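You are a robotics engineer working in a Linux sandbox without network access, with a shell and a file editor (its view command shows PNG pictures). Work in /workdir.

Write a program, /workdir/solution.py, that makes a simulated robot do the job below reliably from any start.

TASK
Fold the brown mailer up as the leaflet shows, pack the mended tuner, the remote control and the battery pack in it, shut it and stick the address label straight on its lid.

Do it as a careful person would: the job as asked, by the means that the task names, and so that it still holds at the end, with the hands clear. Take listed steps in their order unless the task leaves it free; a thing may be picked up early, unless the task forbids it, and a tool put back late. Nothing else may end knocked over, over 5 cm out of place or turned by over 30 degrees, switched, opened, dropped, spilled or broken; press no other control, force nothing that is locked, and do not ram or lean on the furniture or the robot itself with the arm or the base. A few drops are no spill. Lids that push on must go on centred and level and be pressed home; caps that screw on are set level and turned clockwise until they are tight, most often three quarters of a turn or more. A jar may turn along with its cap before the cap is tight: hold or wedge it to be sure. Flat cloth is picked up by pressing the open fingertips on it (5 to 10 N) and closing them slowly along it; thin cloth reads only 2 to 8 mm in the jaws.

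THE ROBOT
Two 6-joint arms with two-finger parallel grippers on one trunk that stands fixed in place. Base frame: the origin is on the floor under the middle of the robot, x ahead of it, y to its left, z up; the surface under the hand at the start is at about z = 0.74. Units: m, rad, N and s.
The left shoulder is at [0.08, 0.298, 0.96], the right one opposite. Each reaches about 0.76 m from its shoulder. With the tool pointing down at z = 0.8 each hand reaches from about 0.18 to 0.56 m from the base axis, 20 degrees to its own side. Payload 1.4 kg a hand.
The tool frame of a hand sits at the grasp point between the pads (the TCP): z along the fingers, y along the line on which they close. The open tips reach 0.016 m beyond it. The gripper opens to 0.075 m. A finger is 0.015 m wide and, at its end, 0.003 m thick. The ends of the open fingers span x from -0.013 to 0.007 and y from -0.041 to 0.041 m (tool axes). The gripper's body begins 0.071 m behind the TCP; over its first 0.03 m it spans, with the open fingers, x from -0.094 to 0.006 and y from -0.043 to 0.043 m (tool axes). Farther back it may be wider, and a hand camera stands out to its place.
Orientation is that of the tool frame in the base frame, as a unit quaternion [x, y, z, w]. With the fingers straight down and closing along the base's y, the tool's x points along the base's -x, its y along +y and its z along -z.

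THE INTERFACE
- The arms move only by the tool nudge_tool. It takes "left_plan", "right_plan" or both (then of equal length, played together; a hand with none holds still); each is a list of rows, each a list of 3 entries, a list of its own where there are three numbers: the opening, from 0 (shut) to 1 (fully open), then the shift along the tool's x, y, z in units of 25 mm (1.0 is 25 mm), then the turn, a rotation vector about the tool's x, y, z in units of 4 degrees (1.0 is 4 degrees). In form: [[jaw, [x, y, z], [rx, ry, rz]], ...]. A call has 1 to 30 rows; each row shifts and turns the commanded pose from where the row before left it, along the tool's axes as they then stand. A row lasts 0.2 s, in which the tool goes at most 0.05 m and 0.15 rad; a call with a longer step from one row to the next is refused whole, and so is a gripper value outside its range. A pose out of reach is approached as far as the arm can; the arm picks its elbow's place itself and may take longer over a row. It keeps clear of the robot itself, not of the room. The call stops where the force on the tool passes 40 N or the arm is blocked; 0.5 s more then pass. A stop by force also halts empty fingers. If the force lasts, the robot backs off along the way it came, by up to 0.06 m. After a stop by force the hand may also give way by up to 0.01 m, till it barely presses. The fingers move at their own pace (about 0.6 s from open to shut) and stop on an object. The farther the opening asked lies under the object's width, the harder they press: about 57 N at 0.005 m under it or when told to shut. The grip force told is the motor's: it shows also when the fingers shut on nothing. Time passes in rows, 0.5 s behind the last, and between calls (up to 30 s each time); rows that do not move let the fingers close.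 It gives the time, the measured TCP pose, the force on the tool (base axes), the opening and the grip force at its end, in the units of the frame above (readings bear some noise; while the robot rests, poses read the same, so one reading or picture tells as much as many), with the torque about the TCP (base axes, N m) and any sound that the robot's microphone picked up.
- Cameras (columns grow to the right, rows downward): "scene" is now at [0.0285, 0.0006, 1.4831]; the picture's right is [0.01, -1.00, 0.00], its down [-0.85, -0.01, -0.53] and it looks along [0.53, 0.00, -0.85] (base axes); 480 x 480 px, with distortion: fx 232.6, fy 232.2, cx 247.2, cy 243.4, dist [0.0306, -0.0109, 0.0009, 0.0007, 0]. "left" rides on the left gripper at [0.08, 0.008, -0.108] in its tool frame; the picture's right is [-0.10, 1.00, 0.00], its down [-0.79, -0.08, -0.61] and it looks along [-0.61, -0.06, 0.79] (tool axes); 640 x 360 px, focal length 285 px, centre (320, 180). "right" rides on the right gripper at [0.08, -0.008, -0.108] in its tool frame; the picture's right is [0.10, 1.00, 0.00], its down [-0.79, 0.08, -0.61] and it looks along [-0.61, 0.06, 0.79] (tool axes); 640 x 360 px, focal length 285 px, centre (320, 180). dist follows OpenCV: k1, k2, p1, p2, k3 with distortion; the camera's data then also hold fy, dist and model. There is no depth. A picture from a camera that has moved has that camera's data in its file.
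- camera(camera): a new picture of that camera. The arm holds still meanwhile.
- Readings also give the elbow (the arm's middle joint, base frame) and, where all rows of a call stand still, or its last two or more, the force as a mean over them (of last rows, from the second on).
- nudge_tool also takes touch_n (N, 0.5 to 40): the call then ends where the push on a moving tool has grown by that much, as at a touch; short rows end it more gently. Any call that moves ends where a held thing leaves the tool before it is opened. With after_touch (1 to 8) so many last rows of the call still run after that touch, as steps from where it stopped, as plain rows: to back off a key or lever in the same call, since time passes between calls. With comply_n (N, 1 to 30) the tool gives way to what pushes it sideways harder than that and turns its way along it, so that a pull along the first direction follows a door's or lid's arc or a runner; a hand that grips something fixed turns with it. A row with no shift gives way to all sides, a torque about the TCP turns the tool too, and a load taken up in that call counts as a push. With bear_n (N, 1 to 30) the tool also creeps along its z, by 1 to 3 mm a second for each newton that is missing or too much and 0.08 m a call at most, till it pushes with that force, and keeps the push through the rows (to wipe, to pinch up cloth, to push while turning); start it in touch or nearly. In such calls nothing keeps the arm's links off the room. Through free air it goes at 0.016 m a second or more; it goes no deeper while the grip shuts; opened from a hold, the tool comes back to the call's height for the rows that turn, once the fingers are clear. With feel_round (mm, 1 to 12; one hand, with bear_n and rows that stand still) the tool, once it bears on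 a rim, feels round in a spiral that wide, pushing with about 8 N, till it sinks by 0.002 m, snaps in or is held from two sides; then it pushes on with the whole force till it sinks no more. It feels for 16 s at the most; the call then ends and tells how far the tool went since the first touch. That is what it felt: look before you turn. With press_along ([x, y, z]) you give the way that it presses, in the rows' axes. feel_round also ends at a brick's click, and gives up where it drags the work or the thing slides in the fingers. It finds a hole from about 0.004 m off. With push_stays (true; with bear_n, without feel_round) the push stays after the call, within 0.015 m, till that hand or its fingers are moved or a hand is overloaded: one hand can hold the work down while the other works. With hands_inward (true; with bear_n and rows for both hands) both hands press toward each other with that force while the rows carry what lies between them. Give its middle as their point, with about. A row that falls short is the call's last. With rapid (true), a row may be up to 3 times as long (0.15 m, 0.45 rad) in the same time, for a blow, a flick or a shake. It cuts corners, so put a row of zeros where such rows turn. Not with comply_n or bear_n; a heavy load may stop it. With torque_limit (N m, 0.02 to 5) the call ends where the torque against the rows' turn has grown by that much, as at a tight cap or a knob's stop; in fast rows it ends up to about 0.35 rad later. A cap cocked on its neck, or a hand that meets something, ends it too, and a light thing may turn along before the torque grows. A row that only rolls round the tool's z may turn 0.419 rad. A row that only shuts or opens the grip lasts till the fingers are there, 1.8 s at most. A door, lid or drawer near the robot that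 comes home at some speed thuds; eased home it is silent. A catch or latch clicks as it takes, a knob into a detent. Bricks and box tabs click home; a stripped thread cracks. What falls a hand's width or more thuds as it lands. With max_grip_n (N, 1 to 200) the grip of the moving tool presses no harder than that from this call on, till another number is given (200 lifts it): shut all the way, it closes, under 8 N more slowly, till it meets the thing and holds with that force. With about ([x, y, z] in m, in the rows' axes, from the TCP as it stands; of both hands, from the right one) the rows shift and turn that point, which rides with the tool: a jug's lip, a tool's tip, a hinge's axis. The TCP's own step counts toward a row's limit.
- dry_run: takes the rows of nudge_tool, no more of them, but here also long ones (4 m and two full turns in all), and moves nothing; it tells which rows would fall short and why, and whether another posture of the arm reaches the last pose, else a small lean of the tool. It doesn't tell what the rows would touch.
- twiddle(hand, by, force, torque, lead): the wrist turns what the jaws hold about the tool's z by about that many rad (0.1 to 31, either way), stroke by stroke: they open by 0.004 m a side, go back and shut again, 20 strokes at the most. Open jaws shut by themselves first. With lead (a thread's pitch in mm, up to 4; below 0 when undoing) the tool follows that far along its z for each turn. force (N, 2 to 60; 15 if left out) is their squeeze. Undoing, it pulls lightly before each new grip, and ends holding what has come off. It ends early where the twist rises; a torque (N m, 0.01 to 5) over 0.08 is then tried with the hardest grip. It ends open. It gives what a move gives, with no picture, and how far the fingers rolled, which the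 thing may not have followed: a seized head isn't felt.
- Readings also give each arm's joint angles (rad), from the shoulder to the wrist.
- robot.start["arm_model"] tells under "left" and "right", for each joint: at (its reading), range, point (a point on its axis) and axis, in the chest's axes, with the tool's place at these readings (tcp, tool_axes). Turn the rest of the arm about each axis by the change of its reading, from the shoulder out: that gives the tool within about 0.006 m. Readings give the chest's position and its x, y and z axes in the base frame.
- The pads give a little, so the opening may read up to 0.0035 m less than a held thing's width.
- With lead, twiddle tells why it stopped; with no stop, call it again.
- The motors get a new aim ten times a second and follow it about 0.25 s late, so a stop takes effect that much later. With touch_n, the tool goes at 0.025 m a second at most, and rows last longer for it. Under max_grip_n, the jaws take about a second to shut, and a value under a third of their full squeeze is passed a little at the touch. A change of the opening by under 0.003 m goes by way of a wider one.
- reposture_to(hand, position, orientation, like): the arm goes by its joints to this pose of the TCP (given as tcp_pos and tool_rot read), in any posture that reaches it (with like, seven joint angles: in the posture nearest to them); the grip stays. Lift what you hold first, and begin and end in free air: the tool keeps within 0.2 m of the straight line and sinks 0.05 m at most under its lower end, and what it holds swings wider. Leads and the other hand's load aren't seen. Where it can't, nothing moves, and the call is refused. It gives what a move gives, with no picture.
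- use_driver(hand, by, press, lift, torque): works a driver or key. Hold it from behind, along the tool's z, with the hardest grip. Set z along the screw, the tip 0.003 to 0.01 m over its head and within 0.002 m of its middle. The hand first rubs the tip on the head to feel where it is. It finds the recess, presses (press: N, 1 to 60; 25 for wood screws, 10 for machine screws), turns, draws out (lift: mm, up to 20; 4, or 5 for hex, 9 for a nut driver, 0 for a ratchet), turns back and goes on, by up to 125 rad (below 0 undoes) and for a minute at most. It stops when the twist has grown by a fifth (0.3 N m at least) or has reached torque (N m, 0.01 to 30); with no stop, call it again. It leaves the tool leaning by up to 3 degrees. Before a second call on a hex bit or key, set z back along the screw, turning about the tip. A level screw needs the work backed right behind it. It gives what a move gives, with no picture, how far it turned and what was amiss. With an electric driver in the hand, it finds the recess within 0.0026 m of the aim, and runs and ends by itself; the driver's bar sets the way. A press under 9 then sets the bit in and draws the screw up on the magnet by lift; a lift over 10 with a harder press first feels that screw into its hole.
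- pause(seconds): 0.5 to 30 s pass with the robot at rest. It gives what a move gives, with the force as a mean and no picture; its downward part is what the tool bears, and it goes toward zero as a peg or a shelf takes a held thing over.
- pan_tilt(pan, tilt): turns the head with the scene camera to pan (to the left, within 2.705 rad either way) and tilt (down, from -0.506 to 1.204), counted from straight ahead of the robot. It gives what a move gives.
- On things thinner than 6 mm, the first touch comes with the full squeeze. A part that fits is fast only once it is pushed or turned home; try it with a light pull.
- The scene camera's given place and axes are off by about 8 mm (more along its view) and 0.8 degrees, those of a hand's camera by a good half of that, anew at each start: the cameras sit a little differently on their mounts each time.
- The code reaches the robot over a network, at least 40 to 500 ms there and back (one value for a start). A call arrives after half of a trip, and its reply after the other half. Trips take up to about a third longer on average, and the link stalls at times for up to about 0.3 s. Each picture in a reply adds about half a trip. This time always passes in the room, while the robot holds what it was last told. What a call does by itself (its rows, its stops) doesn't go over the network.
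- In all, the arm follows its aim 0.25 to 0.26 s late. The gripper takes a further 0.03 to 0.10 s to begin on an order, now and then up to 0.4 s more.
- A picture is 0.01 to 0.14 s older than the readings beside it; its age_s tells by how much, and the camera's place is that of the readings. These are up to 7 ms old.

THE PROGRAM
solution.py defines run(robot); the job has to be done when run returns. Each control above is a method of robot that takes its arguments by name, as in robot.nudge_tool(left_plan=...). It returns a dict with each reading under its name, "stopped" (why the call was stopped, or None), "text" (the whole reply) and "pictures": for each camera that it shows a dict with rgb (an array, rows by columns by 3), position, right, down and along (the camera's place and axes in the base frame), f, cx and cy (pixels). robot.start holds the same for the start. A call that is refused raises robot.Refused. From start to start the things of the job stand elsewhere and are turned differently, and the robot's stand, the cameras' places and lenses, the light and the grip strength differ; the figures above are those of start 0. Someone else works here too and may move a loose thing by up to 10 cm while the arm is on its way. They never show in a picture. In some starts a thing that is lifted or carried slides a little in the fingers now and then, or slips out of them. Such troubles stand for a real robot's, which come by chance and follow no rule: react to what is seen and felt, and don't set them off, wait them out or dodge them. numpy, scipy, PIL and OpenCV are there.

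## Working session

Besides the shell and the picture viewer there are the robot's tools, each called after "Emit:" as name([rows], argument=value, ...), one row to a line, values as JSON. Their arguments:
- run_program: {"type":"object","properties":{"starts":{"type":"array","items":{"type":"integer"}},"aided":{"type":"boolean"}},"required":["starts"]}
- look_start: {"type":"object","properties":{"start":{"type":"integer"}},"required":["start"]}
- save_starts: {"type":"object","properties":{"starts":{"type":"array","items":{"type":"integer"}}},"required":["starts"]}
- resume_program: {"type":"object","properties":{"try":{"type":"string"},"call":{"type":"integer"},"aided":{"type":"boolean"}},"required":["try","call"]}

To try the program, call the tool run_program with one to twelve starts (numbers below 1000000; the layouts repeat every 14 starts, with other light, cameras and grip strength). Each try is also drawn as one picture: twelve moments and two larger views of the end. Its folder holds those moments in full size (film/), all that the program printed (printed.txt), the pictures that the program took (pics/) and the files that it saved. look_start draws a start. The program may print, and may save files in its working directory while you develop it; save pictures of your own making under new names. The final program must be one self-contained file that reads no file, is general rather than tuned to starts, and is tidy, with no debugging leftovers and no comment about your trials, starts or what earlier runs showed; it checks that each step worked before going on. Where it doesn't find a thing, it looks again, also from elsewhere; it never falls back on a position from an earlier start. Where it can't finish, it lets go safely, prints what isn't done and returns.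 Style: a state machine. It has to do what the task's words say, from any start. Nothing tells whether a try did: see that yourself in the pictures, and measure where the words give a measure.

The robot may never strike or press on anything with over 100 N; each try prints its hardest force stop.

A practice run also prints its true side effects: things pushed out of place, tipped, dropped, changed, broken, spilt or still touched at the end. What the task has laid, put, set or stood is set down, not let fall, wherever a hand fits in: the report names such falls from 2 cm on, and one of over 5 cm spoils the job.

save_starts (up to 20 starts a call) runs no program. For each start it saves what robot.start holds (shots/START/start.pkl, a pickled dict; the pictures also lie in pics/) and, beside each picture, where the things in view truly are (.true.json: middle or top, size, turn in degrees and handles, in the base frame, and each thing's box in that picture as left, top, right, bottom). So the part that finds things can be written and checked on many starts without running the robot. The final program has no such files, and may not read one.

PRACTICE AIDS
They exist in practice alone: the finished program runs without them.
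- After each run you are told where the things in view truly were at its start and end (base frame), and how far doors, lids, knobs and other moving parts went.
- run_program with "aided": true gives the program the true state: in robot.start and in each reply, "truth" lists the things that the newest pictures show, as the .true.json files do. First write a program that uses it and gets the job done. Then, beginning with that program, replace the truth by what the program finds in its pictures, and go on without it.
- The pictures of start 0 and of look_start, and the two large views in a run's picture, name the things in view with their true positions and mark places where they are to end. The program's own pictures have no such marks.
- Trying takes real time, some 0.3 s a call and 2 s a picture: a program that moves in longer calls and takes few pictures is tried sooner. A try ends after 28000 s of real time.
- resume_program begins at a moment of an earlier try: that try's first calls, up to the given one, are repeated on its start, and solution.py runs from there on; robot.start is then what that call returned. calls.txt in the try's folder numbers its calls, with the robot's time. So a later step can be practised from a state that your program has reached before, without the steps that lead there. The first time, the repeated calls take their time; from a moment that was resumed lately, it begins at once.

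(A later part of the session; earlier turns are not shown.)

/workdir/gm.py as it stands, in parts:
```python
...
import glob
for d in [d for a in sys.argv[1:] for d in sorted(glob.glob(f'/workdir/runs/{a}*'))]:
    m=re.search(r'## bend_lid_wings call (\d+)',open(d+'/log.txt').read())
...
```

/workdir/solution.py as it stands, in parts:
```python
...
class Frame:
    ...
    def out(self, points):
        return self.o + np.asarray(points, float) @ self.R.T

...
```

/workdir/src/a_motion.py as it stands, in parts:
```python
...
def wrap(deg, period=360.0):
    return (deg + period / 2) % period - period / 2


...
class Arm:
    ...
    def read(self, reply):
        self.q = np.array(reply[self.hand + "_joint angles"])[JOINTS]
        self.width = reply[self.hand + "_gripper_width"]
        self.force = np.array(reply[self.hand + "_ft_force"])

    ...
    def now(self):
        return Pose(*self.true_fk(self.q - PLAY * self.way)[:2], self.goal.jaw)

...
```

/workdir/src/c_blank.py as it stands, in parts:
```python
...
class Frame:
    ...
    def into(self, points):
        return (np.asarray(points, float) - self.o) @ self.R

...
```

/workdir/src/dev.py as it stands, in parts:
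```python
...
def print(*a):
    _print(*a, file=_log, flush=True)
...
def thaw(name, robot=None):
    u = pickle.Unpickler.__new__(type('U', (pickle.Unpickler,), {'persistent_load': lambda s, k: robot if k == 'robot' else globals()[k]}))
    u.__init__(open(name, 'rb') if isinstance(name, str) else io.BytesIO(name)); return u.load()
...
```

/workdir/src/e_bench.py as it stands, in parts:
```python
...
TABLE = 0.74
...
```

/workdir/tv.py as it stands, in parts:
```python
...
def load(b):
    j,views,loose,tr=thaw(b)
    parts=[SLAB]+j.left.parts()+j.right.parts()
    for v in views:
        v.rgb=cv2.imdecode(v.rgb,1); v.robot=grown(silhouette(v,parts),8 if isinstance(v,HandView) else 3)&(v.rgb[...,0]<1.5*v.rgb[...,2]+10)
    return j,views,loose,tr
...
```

```bash
cd /workdir; cat src/i_goods.py; cat seg.sh; cat sm.sh; cat src/exp60.py; cat build.sh
```

```text
# ---------------------------------------------------------------- making room and packing

Berth = namedtuple("Berth", "u v lean nudge")  # where a thing is let down, the hand's lean, and how far it is then slid along u
BERTHS = {TUNER: Berth(0.029, 0.025, -15, 0), BATTERY: Berth(0.029, -0.06, -15, 0), REMOTE: Berth(-0.031, 0, 9, 0.012)}
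PITCHES = sorted(range(-30, 46, 5), key=lambda pitch: abs(pitch - 19))
BLANK_ZONES = (((-0.15, -0.175), (0.34, 0.175)), ((-0.078, -0.267), (0.078, 0.267)))
FOLDING_ZONE = ((-0.12, -0.3), (0.19, 0.275))
TRAY_ZONE = ((-0.12, -0.3), (0.26, 0.21))
HANDY_PLACE = Frame([0.48, 0.33, TABLE], 0)  # for the left hand
PACKING_SPACE = ((-0.058, -0.088), (0.07, 0.088))  # what the lid's flaps leave free


def in_zone(frame, zone, points):
    local = frame.into(points)[..., :2]
    return ((local > zone[0]) & (local < zone[1])).all(-1)


def footprint(thing, frame, ends=0.0, sides=0.0):
    """Points all over a thing's base, with margins."""
    return frame.out(np.mgrid[-1:1:7j, -1:1:5j, 0:1].reshape(3, -1).T * [thing.length / 2 + ends, thing.width / 2 + sides, 0])


def gripped_width(thing, turn):
    return thing.length if turn % 180 else thing.width


def round_thing(thing, frame, turn, pitch):
    """The open fingers on both sides of a thing."""
    return Pose(frame.o + (0.004 + 0.006 * abs(sind(pitch))) * Z, ori(frame.yaw + turn, pitch), min(JAW_MAX, gripped_width(thing, turn) + 0.026))


def before(pose):
    """The pose from which the hand's camera sees what the fingers are about to take."""
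    return pose.but(pose.R @ vec(0.01, 0, -0.07) + 0.015 * Z, JAW_MAX)


def at_berth(thing, box, pitch):
    u, v, lean, _ = BERTHS[thing]
    z = CARD + 0.004 + 0.006 * sind(pitch) + thing.width / 2 * abs(sind(lean))
    return Pose(box.out([u, v, z]), box.R @ rot(Y, lean) @ ori(-90, pitch))


class Goods(Sides):
    def __init__(self, robot):
        super().__init__(robot)
        self.goods = dict.fromkeys(BERTHS)  # where each one lies that is not yet packed
        self.carried, self.trail = None, []  # what the left hand has taken, and the poses by which it has come since

    def map_table(self, view):
        """Keeps the places on the table's level where there is no room: all but wood, card and the goods."""
        points = grid_round(Frame([0.5, 0, TABLE], 0), 0.65, 0.005)
        taken = view.warp(points, colour_layers(view)["solid"]) >= 0
        for thing, frame in self.goods.items():
            taken &= outside_by(frame, thing, points) > 0.02
        self.taken = points[ndimage.binary_opening(taken, iterations=2)]

    def choose_places(self):
        """The mailer is folded as far to the right as the things there allow."""
        x, y, _ = self.taken.T
        side = np.clip(y[(x > 0.3) & (x < 0.52) & (y < self.box.o[1])].max(initial=-1) + 0.285, -0.05, 0.12)
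        depth = x[(x > 0.5) & (np.abs(y - side) < 0.1)].min(initial=1) - 0.345
        self.flat_place = Frame([min(np.clip(self.box.o[0], 0.33, 0.36), max(depth, 0.3)), side, TABLE], 0)
        self.fold_place = Frame([0.448, side, TABLE], 25 * side - 1)
        self.wall_place, self.side_place = Frame([0.44, side, TABLE], -13), Frame([0.44, side, TABLE], -4)
        self.second_place = Frame([0.435, min(side + 0.08, 0.17), TABLE], 0)
        self.closing_place = Frame([0.425, max(side - 0.05, 0), TABLE], 60 * max(side - 0.05, 0))
        packing, labelling = vec(0.42, max(side - 0.07, -0.05), TABLE), vec(0.45, max(side - 0.12, -0.06), TABLE)
        self.packing_place = Frame(packing, self.left.bearing(packing) + 83)
        self.labelling_place = Frame(labelling, self.right.bearing(labelling) - 10)

    def seek(self, thing, arm, level, view=None):
        """A thing's frame as the head sees it or, failing that, as a hand sees it from several places."""
        frame, match = find_thing(view or self.look(), thing, Frame([0.5, arm.side * 0.2, level], 0), 0.42)
        for x, y in (frame.o[:2], (0.33, 0), (0.62, 0), (0.45, arm.side * 0.45)):
            if match > thing.sure:
                break
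            clear = arm.side * self.box.o[1] + 0.33 - 0.4 * max(0, x - 0.44)
            spot = vec(np.clip(x, 0.25, 0.75), arm.side * np.clip(arm.side * y, clear, 0.45), level)
            self.move({arm: self.viewpoint(arm, spot, 0, -15, 0, 0.3)}, speed=0.18)
            frame, match = find_thing(self.look(arm), thing, Frame(spot, 0), 0.25)
        require(match > thing.sure, f"the {thing.name} is not to be seen")
        return frame

    # -- planning

    def grasps(self, thing, frame, turns=(0, 180), pitches=PITCHES):
        """The turns and pitches with which the left hand reaches a thing."""
        for pitch in pitches:
            for turn in turns:
                pose = round_thing(thing, frame, turn, pitch)
                facing = abs(wrap(frame.yaw + turn - self.left.bearing(frame.o))) < 100
                if facing and gripped_width(thing, turn) < 0.06 and self.left.reaches(pose) and self.left.reaches(pose.but(0.05 * Z)):
                    yield turn, pitch

    def packing_pitches(self, thing, box):
        """For each pitch with which a thing may be taken, the one with which it is laid into the mailer."""
        poses = {pitch: at_berth(thing, box, pitch) for pitch in PITCHES if 10 <= pitch <= 35}
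        possible = [pitch for pitch, pose in poses.items() if self.left.reaches(pose) and self.left.reaches(pose.but(0.09 * Z))]
        nearest = {pitch: min(possible, key=lambda other: abs(other - pitch), default=25) for pitch in PITCHES}
        return {pitch: other for pitch, other in nearest.items() if thing.length * abs(sind(other - pitch)) < 0.012}

    def free_spots(self, thing, zones):
        """Frames on the table where a thing can wait and be taken again, the handiest first."""
        room = KDTree(np.vstack([self.taken] + [footprint(other, frame) for other, frame in self.goods.items() if other is not thing]))
        spots = []
        for point in grid_round(HANDY_PLACE, 0.22, 0.01).reshape(-1, 3):
            if room.query(point)[0] < 0.025 or any(in_zone(*zone, point) for zone in zones):
                continue
            for turn in (0, -20, 20, -45, 45):
                frame = Frame(point, self.left.bearing(point) + turn)
                gap = room.query(footprint(thing, frame, 0.0, 0.01))[0].min()
                if gap > 0.01 and not any(in_zone(*zone, footprint(thing, frame, 0.002, 0.002)).any() for zone in zones):
                    spots.append((abs(point[0] - 0.5) + 0.002 * abs(turn) - 6 * min(gap, 0.03), frame))
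        return [frame for _, frame in sorted(spots, key=lambda spot: spot[0])]

    def plan_parking(self, thing, grasps, zones):
        """One of the grasps of a thing, a spot outside some zones where it can be taken for packing, and the pose that sets it down there; or None."""
        pitches = list(self.packing_pitches(thing, self.packing_place))
        spots = self.free_spots(thing, zones)
        for handy in (True, False):
            for spot in spots[:40] + spots[40::1 + len(spots) // 80]:
                grasp = next((grasp for turn, pitch in grasps for grasp in self.grasps(thing, spot, (turn, turn + 180), [pitch])), None)
                if grasp and (not handy or any(self.grasps(thing, spot, pitches=pitches))):
                    return next(one for one in grasps if one[1] == grasp[1] and (one[0] - grasp[0]) % 180 == 0), spot, round_thing(thing, spot, *grasp)
        return None

    # -- handling

    def pick_up(self, thing, turn, pitch):
        """Takes a thing if it still lies where it was seen; tells whether it did."""
        left, expected = self.left, self.goods[thing]
        self.move({left: before(round_thing(thing, expected, turn, pitch))}, speed=0.18)
        frame, match = find_thing(self.look(left), thing, expected, 0.12)
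        if match > thing.sure and np.linalg.norm(frame.o - expected.o) < 0.025 and abs(frame.yaw - expected.yaw) < 15:
            pose, width = round_thing(thing, frame, turn, pitch), gripped_width(thing, turn)
            self.move({left: pose.but(0.035 * Z)}, {left: pose.but(0.02 * Z)}, speed=0.08)
            self.move({left: pose}, speed=0.025)
            self.grip([left], 0.0)
            if holds(left, (width - 0.007, width + 0.005)):
                self.carried, self.trail = thing, [pose]
                self.carry(pose.but(0.06 * Z), speed=0.1)
                return True
            self.grip([left], pose.jaw)
            self.let_up(left, 0.06)
        self.seek_again(thing)
        return False

    def seek_again(self, thing):
        self.move({self.left: self.parked(self.left)}, speed=0.2)
        self.goods[thing] = self.seek(thing, self.left, TABLE)

    def carry(self, *poses, speed=0.15):
        self.move(*[{self.left: pose.but(jaw=0.0)} for pose in poses], speed=speed)
        self.trail += poses
        require(self.left.width > 0.01, f"the {self.carried.name} slipped from the fingers")

    def set_down(self, pose, above, nudge=(0, 0, 0)):
        left = self.left
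        self.carry(above)
        self.carry(pose.toward(above, 0.15), speed=0.08)
        self.move(*[{left: pose.but(by, 0.0)} for by in (0.007 * Z, 0.007 * Z + nudge, nudge)], speed=0.025)
        self.grip([left], left.width + 0.007)
        self.carried = None
        self.move({left: above.but(nudge, left.goal.jaw)}, speed=0.1)

    def take_back(self):
        """The left hand goes back the way it came, and lays down what it may still hold."""
        first, above, *rest = self.trail
        try:
            self.carry(*rest[::-1], above, speed=0.1)
            self.set_down(first, above)
        finally:
            self.carried = None

    def shove(self, pose, by, height=0.06):
        """The shut fingers press on a thing and drag it along."""
        left = self.left
        self.move({left: pose.but(height * Z)}, speed=0.18)
        self.hold_down(left, pose, 3)
        self.move({left: pose.but(by, push=unit(by) - 3 * Z)}, speed=0.05)
        self.let_up(left, height)

    def draw_near(self, thing):
        """A thing that lies where the hand cannot take it is dragged by its near end."""
        left, frame = self.left, self.goods[thing]
        by = 0.12 * unit(HANDY_PLACE.o - frame.o)
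        end = max(footprint(thing, frame, -0.015, -thing.width / 2), key=by.dot) + thing.height * Z
        pose = next(filter(left.reaches, [Pose(end, ori(left.bearing(end) - 10, pitch, 90)) for pitch in (*PITCHES, 50, 55, 60)]), None)
        require(pose, f"the {thing.name} is out of reach")
        self.shove(pose, by)
        self.seek_again(thing)

    def move_aside(self, thing, zones):
        """Tries to lay a thing down outside some zones; tells whether there was a way to try."""
        grasps = list(self.grasps(thing, self.goods[thing], (0, 180, 90, 270)))
        plan = grasps and self.plan_parking(thing, grasps, zones)
        if plan:
            grasp, spot, pose = plan
            if self.pick_up(thing, *grasp):
                self.set_down(pose, pose.but(0.06 * Z))
                self.goods[thing] = spot
        return bool(plan)

    def make_room(self):
        """Goods that lie where the blank is slid or the hands work low are moved aside."""
        zones = [(self.box.toward(self.flat_place, share), zone) for share in np.linspace(0, 1, 5) for zone in BLANK_ZONES]
        zones.append((Frame(self.fold_place.o, 0), FOLDING_ZONE))
        for thing in (REMOTE, TUNER, BATTERY):
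            if any(in_zone(*zone, footprint(thing, self.goods[thing])).any() for zone in zones) and self.move_aside(thing, zones):
                return "make_room"
        return "square_blank"

    def carry_tray(self, goal):
        """The right hand slides the open mailer to a frame by its side wall."""
        right = self.right
        for _ in range(3):
            if self.lies_at(goal, 0.015, 5):
                return
            self.take_wall(right)
            self.move(self.by_wall(right, up=0.002))
            self.slide([right], goal)
            self.catch_up([right])
            self.leave_wall(right)
            self.locate(within=0.2)
        require(self.lies_at(goal, 0.025, 8), "the mailer could not be slid into place")

    def leave_tray(self):
        self.move({self.right: self.at((-0.04, -0.22, 0.13), ori(0, 38), 0.04)}, {self.right: self.parked(self.right)}, speed=0.2)

    def turn_tray(self):
        """The mailer is turned so that the left hand reaches in beside the upright lid."""
        self.move({self.left: self.at((-0.04, 0.22, 0.13), ori(0, 38), 0.04)}, {self.left: self.parked(self.left)}, speed=0.2)
        self.carry_tray(self.packing_place)
        self.leave_tray()
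        return "pack"

    def way_in(self):
        """Poses by which the left hand gets round the lid's wing."""
        return [self.at((0.1, 0.31, 0.1), ori(-60, 5), JAW_MAX), self.at((-0.01, 0.25, 0.125), ori(-80, 5), JAW_MAX)]

    def pack(self):
        left = self.left
        self.move({left: self.parked(left)}, speed=0.2)
        thing = next(iter(self.goods), None)
        if thing is None:
            return "bend_lid_wings"
        self.goods[thing] = self.seek(thing, left, TABLE)
        pitches = self.packing_pitches(thing, self.box)
        grasp = next(self.grasps(thing, self.goods[thing], pitches=list(pitches)), None)
        if grasp is None:
            if not self.move_aside(thing, [(self.box, TRAY_ZONE)]):
                self.draw_near(thing)
        elif self.pick_up(thing, *grasp):
            self.carry(*self.way_in())
            self.locate()
            berth, pose, along = BERTHS[thing], at_berth(thing, self.box, pitches[grasp[1]]), self.box.R[:, 0]
            self.set_down(pose, pose.but(0.105 * Z - 0.5 * berth.u * along), berth.nudge * along)
            self.goods[thing] = Frame(pose.p, self.box.yaw - 90)
            return "check_inside"
        return "pack"

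    def find_inside(self, thing):
        """A thing's frame on the mailer's floor as the left hand sees it, or None."""
        left = self.left
        self.move({left: self.viewpoint(left, self.box.out((-0.01, -0.06, 0)), -7, -15, 0, 0.3)})
        view = self.look(left)
        frame, match = find_thing(view, thing, Frame(self.box.out(CARD * Z), self.box.yaw - 90), 0.08)
        shown = view.warp(footprint(thing, frame, -0.005, -0.005)[None] + thing.height * Z, colour_layers(view)[thing.colour]).mean()
        return frame if match > thing.sure - 0.5 and shown > 0.1 else None

    def reach_in(self):
        """What has slipped from the fingers may lie in the mailer."""
        self.move(*[{self.left: pose} for pose in self.way_in()], speed=0.2)
        return "check_inside"

    def check_inside(self):
        """A thing that lies in the mailer is packed, once it has been dragged out of the flaps' way."""
        thing = next(iter(self.goods))
        frame = self.find_inside(thing)
        if frame or in_zone(self.box, PACKING_SPACE, self.goods[thing].o):
            del self.goods[thing]
        for _ in range(2):
            if not frame or in_zone(self.box, PACKING_SPACE, footprint(thing, frame)).all():
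                break
            outline, top = [self.box.into(footprint(thing, frame, inset, inset))[:, :2] for inset in (0, -0.013)]
            ways = np.clip(outline, *PACKING_SPACE) - outline
            worst = np.linalg.norm(ways, axis=1).argmax()
            u, v = np.clip(top[worst], (-0.045, -0.065), (0.04, 0.07))
            self.shove(self.at((u, v, CARD + thing.height), rot(Y, -350 * u) @ ori(-90, 20 - 150 * v)),
                       self.box.R @ vec(*ways[worst] + 0.008 * unit(ways[worst]), 0), 0.09)
            frame = self.find_inside(thing)
        self.move(*[{self.left: pose} for pose in self.way_in()[::-1]], speed=0.2)
        return "pack"
f () 
{ 
    awk -v a="$2" -v b="$3" '/^#[0-9]/{n=substr($1,2)+0} /LOOK#/{split($1,x,"#");n=x[2]+0} n>=a&&n<=b' runs/$1/log.txt | cut -c1-185
}
f "$@"
#!/bin/bash
# sm.sh : failures of the last batch
n=${RUN:-$(ls -d /workdir/runs/* | tail -1 | xargs basename | cut -d_ -f1)}
for r in /workdir/runs/${n}_*; do s=${r##*start}; echo "== $s (L$((s%14))) $(grep '^## done' $r/log.txt | cut -d'{' -f1 | cut -c9-) $(grep '^## done' $r/log.txt | grep -o '\[.\{0,45\}')"; awk '/^#[0-9]/{c=$1} /^[a-z_]+: /{print "  ",c,$0}' $r/log.txt | cut -c1-130; done
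def run(robot):
    machine(Job(Spy(robot)),'survey',('done',))
cat src/[a-z]_*.py src/dev.py src/$1.py > solution.py
```

```bash
cd /workdir; grep -n '^## ' runs/106_start75/log.txt | tail -8 | cut -c1-150; bash seg.sh 106_start75 628 662 | cut -c1-200
```

```text
412:## tuck_in call 556 t 831 14:08:37
426:## press_lid call 569 t 852 14:09:15
432:## finish_lid call 576 t 865 14:09:32
433:## turn_parcel call 576 t 865 14:09:32
459:## peel_label call 619 t 916 14:10:56
475:## lay_label call 636 t 944 14:11:32
494:## press_label call 660 t 981 14:12:40
529:## done call 701 t 1038 14:13:48 {} ['the address label is not stuck straight on the lid']
#628 peel_label+12: (456,-56)y14  | re(2,1,1)F(3,-2,-1)
#629 peel_label+14: (456,-56)y14  | re(3,0,2)F(-3,1,-3)
#630 peel_label+19: (456,-56)y14  | re(1,0,1)F(-2,1,-4)
#631 peel_label+19: (456,-56)y14  | re(0,0,1)F(-2,2,-6)
#632 peel_label+19: (456,-56)y14  | re(1,0,2)F(-2,0,-7)
#633 peel_label+19: (456,-56)y14  | re(1,1,7)F(-2,0,-1)
#634 peel_label+19: (456,-56)y14  | re(6,14,14)F(-2,2,-1)
#635 peel_label+20: (456,-56)y14  | re(0,0,1)F(-1,-1,-2)
#636 peel_label+22: (456,-56)y14  | re(1,1,2)F(-1,0,-2)
## lay_label call 636 t 944 14:11:32
#637 lay_label+7: (456,-56)y14  | le(0,4,-2)F(-3,4,0)
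   LOOK#641 lay_label+8 q0.48 0.2s mv(-3,0,-0) rw=90/96
#642 lay_label+10: (456,-56)y14  | re(-2,2,-1)F(1,1,2)
#643 lay_label+11: (456,-56)y14 Lid=94 | re(-2,-2,-3)F(1,0,2)
   FIND laid p left m1.32 [478. -79.] 15.8 
#646 lay_label+19: (456,-56)y14  | re(3,1,1)F(-4,-2,1)
   FIND laid p left m1.30 [481. -70.] 17.3 
#649 lay_label+19: (456,-56)y14  | re(0,-1,-1)F(3,1,-3)
   FIND laid p left m1.30 [474. -73.] 14.8 
#652 lay_label+20: (456,-56)y14  | le(-1,5,-3)F(-4,5,0)
#653 hold_down+1: (456,-56)y14  | le(-1,6,-5)F(1,0,2)
#654 hold_down+2: (456,-56)y14  | le(1,2,5)F(-1,2,4)
#655 hold_down+3: (456,-56)y14  | le(1,3,4)F(1,0,12)
#656 lay_label+23: (456,-56)y14  | re(-1,1,-1)F(-1,-1,-3)w11.5
#657 lay_label+24: (456,-56)y14  | re(1,0,-1)F(3,1,-1)w11.5
#658 lay_label+25: (456,-56)y14  | re(1,3,4)F(0,1,-2)w11.5
#659 let_up+1: (456,-56)y14  | le(1,3,1)F(0,-1,-2)
#660 lay_label+27: (456,-56)y14  | re(1,1,1)F(-1,2,-4)
## press_label call 660 t 981 14:12:40
#661 label_on_lid+3: (456,-56)y14  | le(-1,4,0)F(-5,8,-2)
```

```bash
cd /workdir; cat src/dev.py; cat hist.py; cat st.py
```

```text
# ---------------------------------------------------------------- development helpers
import pickle, time, io, traceback
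_cks = open('cks.pkl', 'wb')
np.set_printoptions(precision=4, suppress=True, linewidth=220)
SHORT = {'front wall': 'F', 'back wall': 'B', 'lid': 'Lid', 'tuck flap': 'T', 'left front ear': 'lfe', 'right front ear': 'rfe', 'left back ear': 'lbe', 'right back ear': 'rbe',
         'left outer wall': 'lo', 'left wall top': 'lt', 'left inner wall': 'li', 'right outer wall': 'ro', 'right wall top': 'rt', 'right inner wall': 'ri', 'left lid wing': 'lw', 'right lid wing': 'rw'}
TR = {}
FRESH = set(); SEEN = set()
_log = open('log.txt', 'w')
_print = print
def print(*a):
    _print(*a, file=_log, flush=True)
def note(r):
    FRESH.clear()
    for t in r.get('truth') or []:
        TR[t['name']] = t; FRESH.add(t['name']); SEEN.add(t['name'])
    extra = [l for l in r['text'].split('\n') if not l.startswith(('t:', 'left_', 'right_', 'chest', 'head', 'left joints', 'right joints', 'taken', 'stops so far'))]
    if extra: print('   !!', ' | '.join(extra)[:400])
_take = Body.take
def take(self, r):
    _take(self, r); note(r)
    for a in self.arms.values():
        if getattr(a, 'miss', 0) > 0.002: print('   !! miss', a.hand, round(a.miss * 1000), np.degrees(a.q_goal).round().astype(int)); a.miss = 0
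    b = io.BytesIO(); keep = self.__dict__.pop('views', None); _P(b).dump((self, dict(TR), self.robot.n))
    if keep is not None: self.views = keep
    pickle.dump((self.robot.n, b.getvalue()), _cks); _cks.flush()
    if HALT and r['stopped'] and ('limit' in r['text'] or 'blocked' in r['text']): show(self, 'HALT'); raise SystemExit
HALT = False
Body.take = take
def true_box():
    t = TR['brown mailer']
    return vec(*t['centre'][:2], 0.74), rot(Z, t['yaw'] + 90)
def show(b, tag='', who='lr'):
    t = TR['brown mailer']; o, R = b.box.o, b.box.R
    s = ' '.join(f"{v}={TR['brown mailer ' + k]['now']:.0f}" for k, v in SHORT.items() if 'brown mailer ' + k in FRESH and abs(TR['brown mailer ' + k]['now'] - SHOWN.get(k, 0)) > 1.2 and not SHOWN.update({k: TR['brown mailer ' + k]['now']}))
    f = lambda v: '(' + ','.join(f'{round(x * 1000)}' for x in v) + ')'
    print(f"#{b.robot.n} {tag}: {f(t['centre'][:2])}y{t['yaw'] + 90:.0f}{' t%d' % t['tilt'] if t['tilt'] else ''} {s} |", ' '.join(f"{a.hand[0]}e{f(R.T @ (a.now.p - a.goal.p))}F{f(R.T @ a.force / 1000)}" + (f'w{a.width * 1000:.1f}' if 0.0005 < a.width < 0.015 else '') for a in b.arms.values() if a.hand[0] in who))
SHOWN = {}
class Spy:
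    def __init__(s, robot): s.r = robot; s.n = 0; s.start = robot.start; s.Refused = robot.Refused; note(robot.start)
    def __getattr__(s, k):
        def f(**kw):
            s.n += 1
            r = getattr(s.r, k)(**kw)
            if k == 'camera': note(r)
            return r
        return f
class _P(pickle.Pickler):
    def persistent_id(s, o):
        if isinstance(o, Spy): return 'robot'
        if isinstance(o, type) and o.__module__ == Spy.__module__ and globals().get(o.__name__) is o: return o.__name__
def freeze(o, name):
    with open(name, 'wb') as f: _P(f).dump(o)
def thaw(name, robot=None):
    u = pickle.Unpickler.__new__(type('U', (pickle.Unpickler,), {'persistent_load': lambda s, k: robot if k == 'robot' else globals()[k]}))
    u.__init__(open(name, 'rb') if isinstance(name, str) else io.BytesIO(name)); return u.load()
def ck(j, name):
    freeze((j, dict(TR), j.robot.n), f'ck_{name}.pkl'); print(f'## checkpoint {name}: call {j.robot.n} t {j.reply["t"]}')
def stored(path, call):
    f = open(f'/workdir/runs/{path}/cks.pkl', 'rb'); got = None
    while f.peek(1):
        n, b = pickle.load(f)
        if n <= call: got = b
    return got
def resume(robot, path, call=None):
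    spy = Spy(robot); fresh = dict(TR)
    j, tr, spy.n = thaw(stored(path, call) if call else '/workdir/runs/' + path + '.pkl', spy); TR.update(tr); TR.update(fresh)
    spy.n = call or spy.n
    if hasattr(type(robot), 'adopt'): robot.adopt(j)
    return j
def retrack(j):
    if hasattr(type(j.robot.r),'adopt'): return
    t=TR['brown mailer']
    if not hasattr(j,'bias'): j.bias=(j.box.o[:2]-t['centre'][:2],j.box.yaw-t['yaw'])
    j.box=Frame([*(j.bias[0]+t['centre'][:2]),TABLE],j.bias[1]+t['yaw'])

import sys
_move = Body.move
def move(self, *keys, **kw):
    fr = sys._getframe(1)
    while fr.f_code.co_name in ('move', 'grip'): fr = fr.f_back
    try: _move(self, *keys, **kw)
    finally:
        if self.box is not None and TR: show(self, f'{fr.f_code.co_name}+{fr.f_lineno - fr.f_code.co_firstlineno}', ''.join(a.hand[0] for a in self.both if any(a in k for k in keys)))
Body.move = move
def mocked(j): return hasattr(type(j.robot.r), 'adopt')
def true_name(k):
    n, s = (k, 0) if isinstance(k, str) else k
    return 'brown mailer ' + {0: '', 1: 'left ', -1: 'right '}[s] + {'front': 'front wall', 'back': 'back wall', 'tuck': 'tuck flap', 'outer': 'outer wall', 'top': 'wall top', 'inner': 'inner wall', 'wing': 'lid wing'}.get(n, n)
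_data = open('looks.pkl', 'wb')
_track, _match = track_mailer, Bench.match_mailer
def match_mailer(j, reach, guesses):
    global track_mailer
    if mocked(j): return []
    fr = sys._getframe(1)
    if fr.f_code.co_name == 'locate': fr = fr.f_back
    tag = f'{fr.f_code.co_name}+{fr.f_lineno - fr.f_code.co_firstlineno}'; SEEN.clear(); first = []
    loose = tuple(k for k in reach if reach[k] > 6)
    def track_mailer(views, frame, folds, reach):
        t0 = time.process_time(); B, f, q = _track(views, frame, folds, reach); t0 = time.process_time() - t0
        if not first:
            first.append(1); views = [copy(v) for v in views]
            for v in views: v.rgb = cv2.imencode('.jpg', v.rgb, [cv2.IMWRITE_JPEG_QUALITY, 97])[1]; v.robot = v.raw = None
            b = io.BytesIO(); _P(b).dump((j, views, loose, {k: TR[k] for k in SEEN})); pickle.dump((j.robot.n, tag, b.getvalue()), _data); _data.flush()
        s = ''
        if 'brown mailer' in SEEN:
            t = TR['brown mailer']; T = Frame([*(t['centre'][:2] + j.bias[0]), TABLE], t['yaw'] + j.bias[1])
            s = 'err(%.0f,%.0f,%.1f) ' % (*T.into(B.o)[:2] * 1e3, B.yaw - T.yaw)
        tf = {k: TR[true_name(k)]['now'] for k in f if true_name(k) in SEEN}
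        print(f'   LOOK#{j.robot.n} {tag} q{q:.2f} {t0:.1f}s mv(%.0f,%.0f,%.0f)' % (*frame.into(B.o)[:2] * 1e3, B.yaw - frame.yaw), s + ' '.join(f"{SHORT[true_name(k)[13:]]}={f[k]:.0f}" + (f'/{tf[k]:.0f}' if k in tf else '') for k in f if k in loose and k in reach or k in ('back', 'lid', 'tuck', *WINGS) and abs(f[k] - tf.get(k, folds[k])) > 4))
        return B, f, q
    return _match(j, reach, guesses)
Bench.match_mailer = match_mailer
_places = Job.choose_places
def choose_places(j):
    _places(j); print('PLAN', j.flat_place.o[:2].round(3), [np.degrees(a.offset).round(1) for a in j.both if not mocked(j)])
    if TR: t = TR['brown mailer']; j.bias = (j.box.o[:2] - t['centre'][:2], j.box.yaw - t['yaw']); print('bias', j.bias)
Job.choose_places = choose_places
_parking = Job.plan_parking
def plan_parking(j, thing, *zones):
    t0 = time.process_time(); f = j.goods[thing]
    r = _parking(j, thing, *zones)
    if not r: print('PLAN fails', thing.name, f.o, f.yaw, f'{time.process_time() - t0:.0f}s'); return
    print('PLAN', thing.name, f.o[:2].round(2), round(wrap(f.yaw, 180)), r[0], '->', r[1].o[:2].round(2), round(r[1].yaw), f'{time.process_time() - t0:.0f}s'); return r
Job.plan_parking = plan_parking
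_find = find_thing
def find_thing(view, thing, near, *a):
    F, m = _find(view, thing, near, *a); t = TR.get(thing.name) if thing.name in FRESH else None
    print(f'   FIND {thing.name[:6]} {getattr(getattr(view, "arm", 0), "hand", "scene")} m{m:.2f}', (F.o[:2] * 1e3).round(), f'{F.yaw:.1f}',
          'err(%.0f,%.0f,%.1f) z%.3f t%d' % (*(F.o[:2] - t['centre'][:2]) * 1e3, wrap(F.yaw - t['yaw'], 90), t['centre'][2], t['tilt']) if t else '')
    return F, m
COUNT = {}
def machine(j, state, until=()):
    global holds, STATE
    if mocked(j):
        holds = lambda *a: True
        globals()['require'] = lambda *a: None
        Body.clicks = property(lambda s: s.robot.n, lambda s, v: None)
    while state not in (*until, 'done'):
        print(f'## {state} call {j.robot.n} t {j.reply["t"]:.0f}', time.strftime('%H:%M:%S'))
        STATE = state; state = j.step(state)
        if state in ('release', 'give_up'):
            print('## FAILED', STATE); j.look(); j.look(j.left); j.look(j.right)
        if state == 'release' and (j.failures.total() > DEV_FAILS or j.reply['t'] > DEV_TIME) or j.reply['t'] > DEV_TIME + 350 and STATE != 'give_up' and state != 'done': state = 'give_up'
    print(f'## {state} call {j.robot.n} t {j.reply["t"]:.0f}', time.strftime('%H:%M:%S'), dict(j.failures), list(j.left_undone()))
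DEV_FAILS, DEV_TIME = 4, 1500
Job.gains = dict.fromkeys((*HANDS, "scene"), np.ones(3))
def pick(robot, *points):
    for path, call in points:
        TR.clear(); j = resume(robot, path, call)
        if abs(j.reply['t'] - robot.start['t']) < 0.3: return j
    raise SystemExit('no checkpoint at %f' % robot.start['t'])
"""hist.py RUNDIR names from to : angle history per call"""
from lib import *
run,names,a,b=sys.argv[1],sys.argv[2].split(','),int(sys.argv[3]),int(sys.argv[4])
L={v:k for k,v in SHORT.items()}; f=open(f'runs/{run}/cks.pkl','rb'); last=None
while f.peek(1):
    n,bb=pickle.load(f)
    if a<=n<=b:
        j,tr,_=thaw(bb); now=[round(tr['brown mailer '+L[k]]['now']) for k in names]
        if last is None or max(abs(x-y) for x,y in zip(now,last))>1 or j.clicks!=c: print(n,now,'clicks',j.clicks,'F',j.left.force[2],j.right.force[2],'w',j.left.width,j.right.width); last=now; c=j.clicks
"""st.py RUN keys tag... : box pose and latest truth angles at the first line with each tag"""
import sys,re,glob
keys=sys.argv[2].split(','); tags=sys.argv[3:]
for d in sorted(glob.glob(f'/workdir/runs/{sys.argv[1]}_*')):
    cur={};out={}
    for l in open(d+'/log.txt'):
        m=re.match(r'#(\d+) (\S+): (\(.*?\)y\S+(?: t\d+)?)(.*)\|(.*)',l)
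        if not m: continue
        cur.update(re.findall(r'(\w+)=(-?\d+)',m[4]))
        for t in tags:
            if m[2]==t.rstrip('!') and t not in out: out[t]=m[3]+' '+','.join(cur.get(k,'.') for k in keys)+(m[5] if t.endswith('!') else '')
    print(d.split('start')[1],' | '.join(f"{out.get(t,'-'):30s}" for t in tags))
```

```bash
cd /workdir; cat > lb.py <<'E'
"""lb.py RUNDIR... : label truth (in the box frame) per call during lay_label/press_label"""
from lib import *
import glob,re
for d in [x for a in sys.argv[1:] for x in sorted(glob.glob(f'runs/{a}*'))]:
    try: L=open(d+'/log.txt').read()
    except: continue
    m=re.findall(r'## lay_label call (\d+)',L)
    if not m: continue
    a=int(m[-1]); tags=dict(re.findall(r'^#(\d+) (\S+):',L,re.M))
    f=open(d+'/cks.pkl','rb'); out=[]; last=None
    while f.peek(1):
        n,bb=pickle.load(f)
        if n>a+6:
            try: j,tr,_=thaw(bb)
            except Exception as e: break
            k=[k for k in tr if 'label' in k and 'feeder' not in k and 'dispenser' not in k]
            t=tr[k[0]]; b=tr['brown mailer']; B=Frame([*b['centre'][:2],TABLE],b['yaw']+90)
            p=B.into(np.array(t['centre']))*1e3; now=(round(p[0]),round(p[1]),round(p[2]),round(wrap(t['yaw']-b['yaw'],90),1))
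            if last is None or abs(now[3]-last[3])>0.4: out.append(f"{tags.get(str(n),n)}{now}".replace(' ','')); last=now
    print(d[5:],j.label_corner,' '.join(out),'END',now)
E
python3 lb.py 106 105 104 2>&1 | cut -c1-400
```

```text
106_start57 -1 lay_label+10(6,-19,142,7.0) lay_label+11(7,-19,92,1.0) END (14, -21, 104, 1.0)
106_start64 1 lay_label+11(18,-30,91,0.0) lay_label+19(18,-30,91,-1.0) lay_label+19(19,-31,91,0.0) press_label+7(24,-30,103,-1.0) press_label+5(22,-29,99,0.0) END (22, -30, 100, 0.0)
106_start68 1 lay_label+11(3,-25,87,2.0) hold_down+2(2,-24,85,1.0) lay_label+23(2,-25,87,2.0) END (-3, -24, 74, 2.0)
106_start70 1 lay_label+11(5,-24,86,-1.0) END (0, -23, 73, -1.0)
106_start72 1 lay_label+11(4,-34,94,-1.0) END (9, -32, 107, -1.0)
106_start74 1 lay_label+11(1,-25,87,-1.0) lay_label+20(1,-25,87,0.0) hold_down+2(-1,-25,85,-1.0) END (-6, -24, 74, -1.0)
106_start75 1 lay_label+11(1,-24,87,0.0) lay_label+19(6,-15,89,-1.0) lay_label+19(-2,-15,89,-4.0) END (-6, -14, 74, -4.0)
105_start56 -1 lay_label+11(66,-60,87,24.0) lay_label+19(64,-54,90,23.0) END (64, -56, 74, 23.0)
105_start58 1 lay_label+11(2,-22,86,0.0) lay_label+19(-5,-21,86,7.0) END (-10, -21, 74, 7.0)
105_start59 1 lay_label+11(70,-68,86,28.0) lay_label+19(66,-70,86,35.0) lay_label+19(69,-65,86,31.0) lay_label+19(70,-65,87,29.0) END (66, -65, 74, 29.0)
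105_start61 1 lay_label+11(2,-28,87,0.0) lay_label+19(5,-16,90,-3.0) lay_label+19(-3,-16,89,-4.0) END (-8, -14, 74, -4.0)
105_start62 1 lay_label+11(5,-24,85,2.0) lay_label+19(2,-22,86,8.0) lay_label+19(7,-16,87,4.0) lay_label+19(6,-15,88,3.0) hold_down+1(6,-16,88,2.0) lay_label+23(6,-17,88,3.0) END (1, -15, 74, 3.0)
105_start63 1 lay_label+11(-3,-25,87,0.0) 642(-3,-25,87,-1.0) lay_label+20(-3,-25,86,0.0) hold_down+2(-4,-25,85,-1.0) END (-9, -23, 74, -1.0)
105_start64 1 lay_label+11(74,-68,91,27.0) lay_label+19(63,-67,92,25.0) lay_label+19(54,-57,92,24.0) lay_label+19(53,-55,91,21.0) hold_down+2(53,-55,91,20.0) press_label+5(47,-59,81,21.0) press_label+5(46,-56,82,20.0) END (42, -56, 81, 20.0)
105_start65 -1 lay_label+11(-4,-19,87,1.0) END (-6, -21, 74, 1.0)
105_start66 1 lay_label+11(69,-65,86,25.0) hold_down+2(67,-64,85,24.0) END (63, -65, 74, 24.0)
105_start68 1 lay_label+11(4,-24,88,4.0) lay_label+19(5,-16,88,2.0) END (0, -14, 74, 2.0)
105_start69 1 lay_label+11(4,-17,90,4.0) lay_label+19(-10,-17,90,0.0) lay_label+19(-11,-14,90,6.0) lay_label+19(-16,-15,90,11.0) 688(-16,-15,90,12.0) lay_label+19(-15,-10,88,3.0) hold_down+2(-16,-11,86,2.0) lay_label+23(-17,-12,83,3.0) END (-20, -11, 74, 3.0)
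```

```bash
cd /workdir; cat pic.py; cat src/d_wares.py; ls runs/106_start75/pics | tail -30 | tr '\n' ' '
```

```text
"""pictures of a run with the program's state: pics(run) -> (call,name,view,job,truth)"""
from lib import *
import glob
def pics(run,want=lambda c,n:True):
    calls=[int(l.split()[0]) for l in open(f'runs/{run}/calls.txt') if l.split()[-1]=='camera']
    P=[f for f in glob.glob(f'runs/{run}/pics/*.png') if not os.path.basename(f).startswith('000')]
    P.sort(key=lambda f:int(os.path.basename(f).split('_')[0]))
    f=open(f'runs/{run}/cks.pkl','rb'); S=[]
    while f.peek(1): S.append(pickle.load(f))
    for c,p in zip(calls,P):
        name=os.path.basename(p)[:-4].split('_')[1]
        if not want(c,name): continue
        d=json.load(open(p[:-3]+'json')); d['rgb']=cv2.imread(p)[...,::-1].copy()
        j,tr,_=thaw([b for n,b in S if n<=c][-1])
        j.still=True; j.robot=type('R',(),{'camera':staticmethod(lambda camera:{'pictures':{camera:d}})})
        yield c,name,j.look(j.arms.get(name)),j,tr


# ---------------------------------------------------------------- the goods and the label in pictures

Thing = namedtuple("Thing", "name length width height colour sure", defaults=[1.15])  # sure: the match that rules out a mistake
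TUNER = Thing("mended tuner", 0.099, 0.054, 0.018, "black")
REMOTE = Thing("remote control", 0.132, 0.04, 0.016, "grey")
BATTERY = Thing("battery pack", 0.026, 0.054, 0.016, "green", 0.9)  # each is gripped across its width
LABEL = Thing("address label", 0.1, 0.1, 0.0, "white")


def colour_layers(view):
    """For each colour 1 where a picture shows it, -1 where it does not and 0 where that is open. Solid is all but wood and card."""
    r, g, b = cv2.GaussianBlur(view.rgb.astype(np.float32), (0, 0), 0.7).transpose(2, 0, 1)
    brown, warmth, light = brownness(view.rgb), (r - b) / (r + b + 100), r + g + b
    solid = np.clip(2.5 - 5 * warmth / np.median(np.r_[warmth[brown], 0.25]), -1, 1)
    patches = ndimage.label((solid < 0) | view.robot)[0]
    solid[np.bincount(patches.ravel())[patches] < 0.004 * solid.size] = 1  # brown print is no wood
    light = light / np.median(np.r_[light[brown], 350])
    green = np.sign(g - 1.2 * np.maximum(r, b) - 5)
    plain = np.minimum(-green, np.sign(1.4 * r + 8 - b))
    shown = {"solid": 1, "green": green, "white": np.clip(4 * light - 3.6, -1, 1),
             "grey": np.minimum(plain, np.where(light > 0.6, 1, 0.3)), "black": np.minimum(plain, np.where(light < 1, 1, 0.3))}
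    return {colour: (np.minimum(solid, layer) * ~view.robot).astype(np.float32) for colour, layer in shown.items()}


def grid_round(frame, reach, step):
    n = int(reach / step)
    return frame.out(np.mgrid[-n:n + 1, -n:n + 1, 0:1].T[0] * step)


def outside_by(frame, thing, points):
    """How far points lie outside a thing's outline."""
    return (np.abs(frame.into(points)[..., :2]) - [thing.length / 2, thing.width / 2]).max(-1)


def find_thing(view, thing, near, reach, turn=90):
    """A thing's frame, within a reach and a turn of a frame on its level, and how well it matches there (up to 2)."""
    layers = colour_layers(view)
    radius = np.hypot(thing.length, thing.width) / 2 + 0.018
    for step, turns in ((0.003, np.arange(-turn, turn + 1, 5)), (0.001, np.arange(-5, 5.1, 0.5))):
        points, cells = grid_round(near, reach + radius, step), grid_round(Frame(np.zeros(3), 0), radius, step)
        own, around = [np.minimum(view.warp(points, layers[colour]), view.warp(points + thing.height * Z, layers[colour]))
                       for colour in (thing.colour, "solid" if thing.height else thing.colour)]
        found = []
        for by in turns:
            out = outside_by(Frame(np.zeros(3), by), thing, cells).astype(np.float32)
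            inner, ring = np.clip(-out / 0.005, 0, 1), np.clip(1 - np.abs(out / 0.005 - 1), 0, 1)
            score = cv2.matchTemplate(own, inner / inner.sum(), cv2.TM_CCORR) - cv2.matchTemplate(around, ring / ring.sum(), cv2.TM_CCORR)
            i, j = np.add(np.unravel_index(score.argmax(), score.shape), len(cells) // 2)
            found.append((Frame(points[i, j], near.yaw + by), score.max()))
        (near, match), reach = max(found, key=lambda one: one[1]), 0.006
    return near, match
655_right.json 655_right.png 670_left.json 670_left.png 671_right.json 671_right.png 672_scene.json 672_scene.png 676_left.json 676_left.png 679_left.json 679_left.png 682_left.json 682_left.png 695_left.json 695_left.png 696_right.json 696_right.png 697_scene.json 697_scene.png 698_left.json 698_left.png 728_left.json 728_left.png 729_right.json 729_right.png 730_scene.json 730_scene.png 731_left.json 731_left.png 
```

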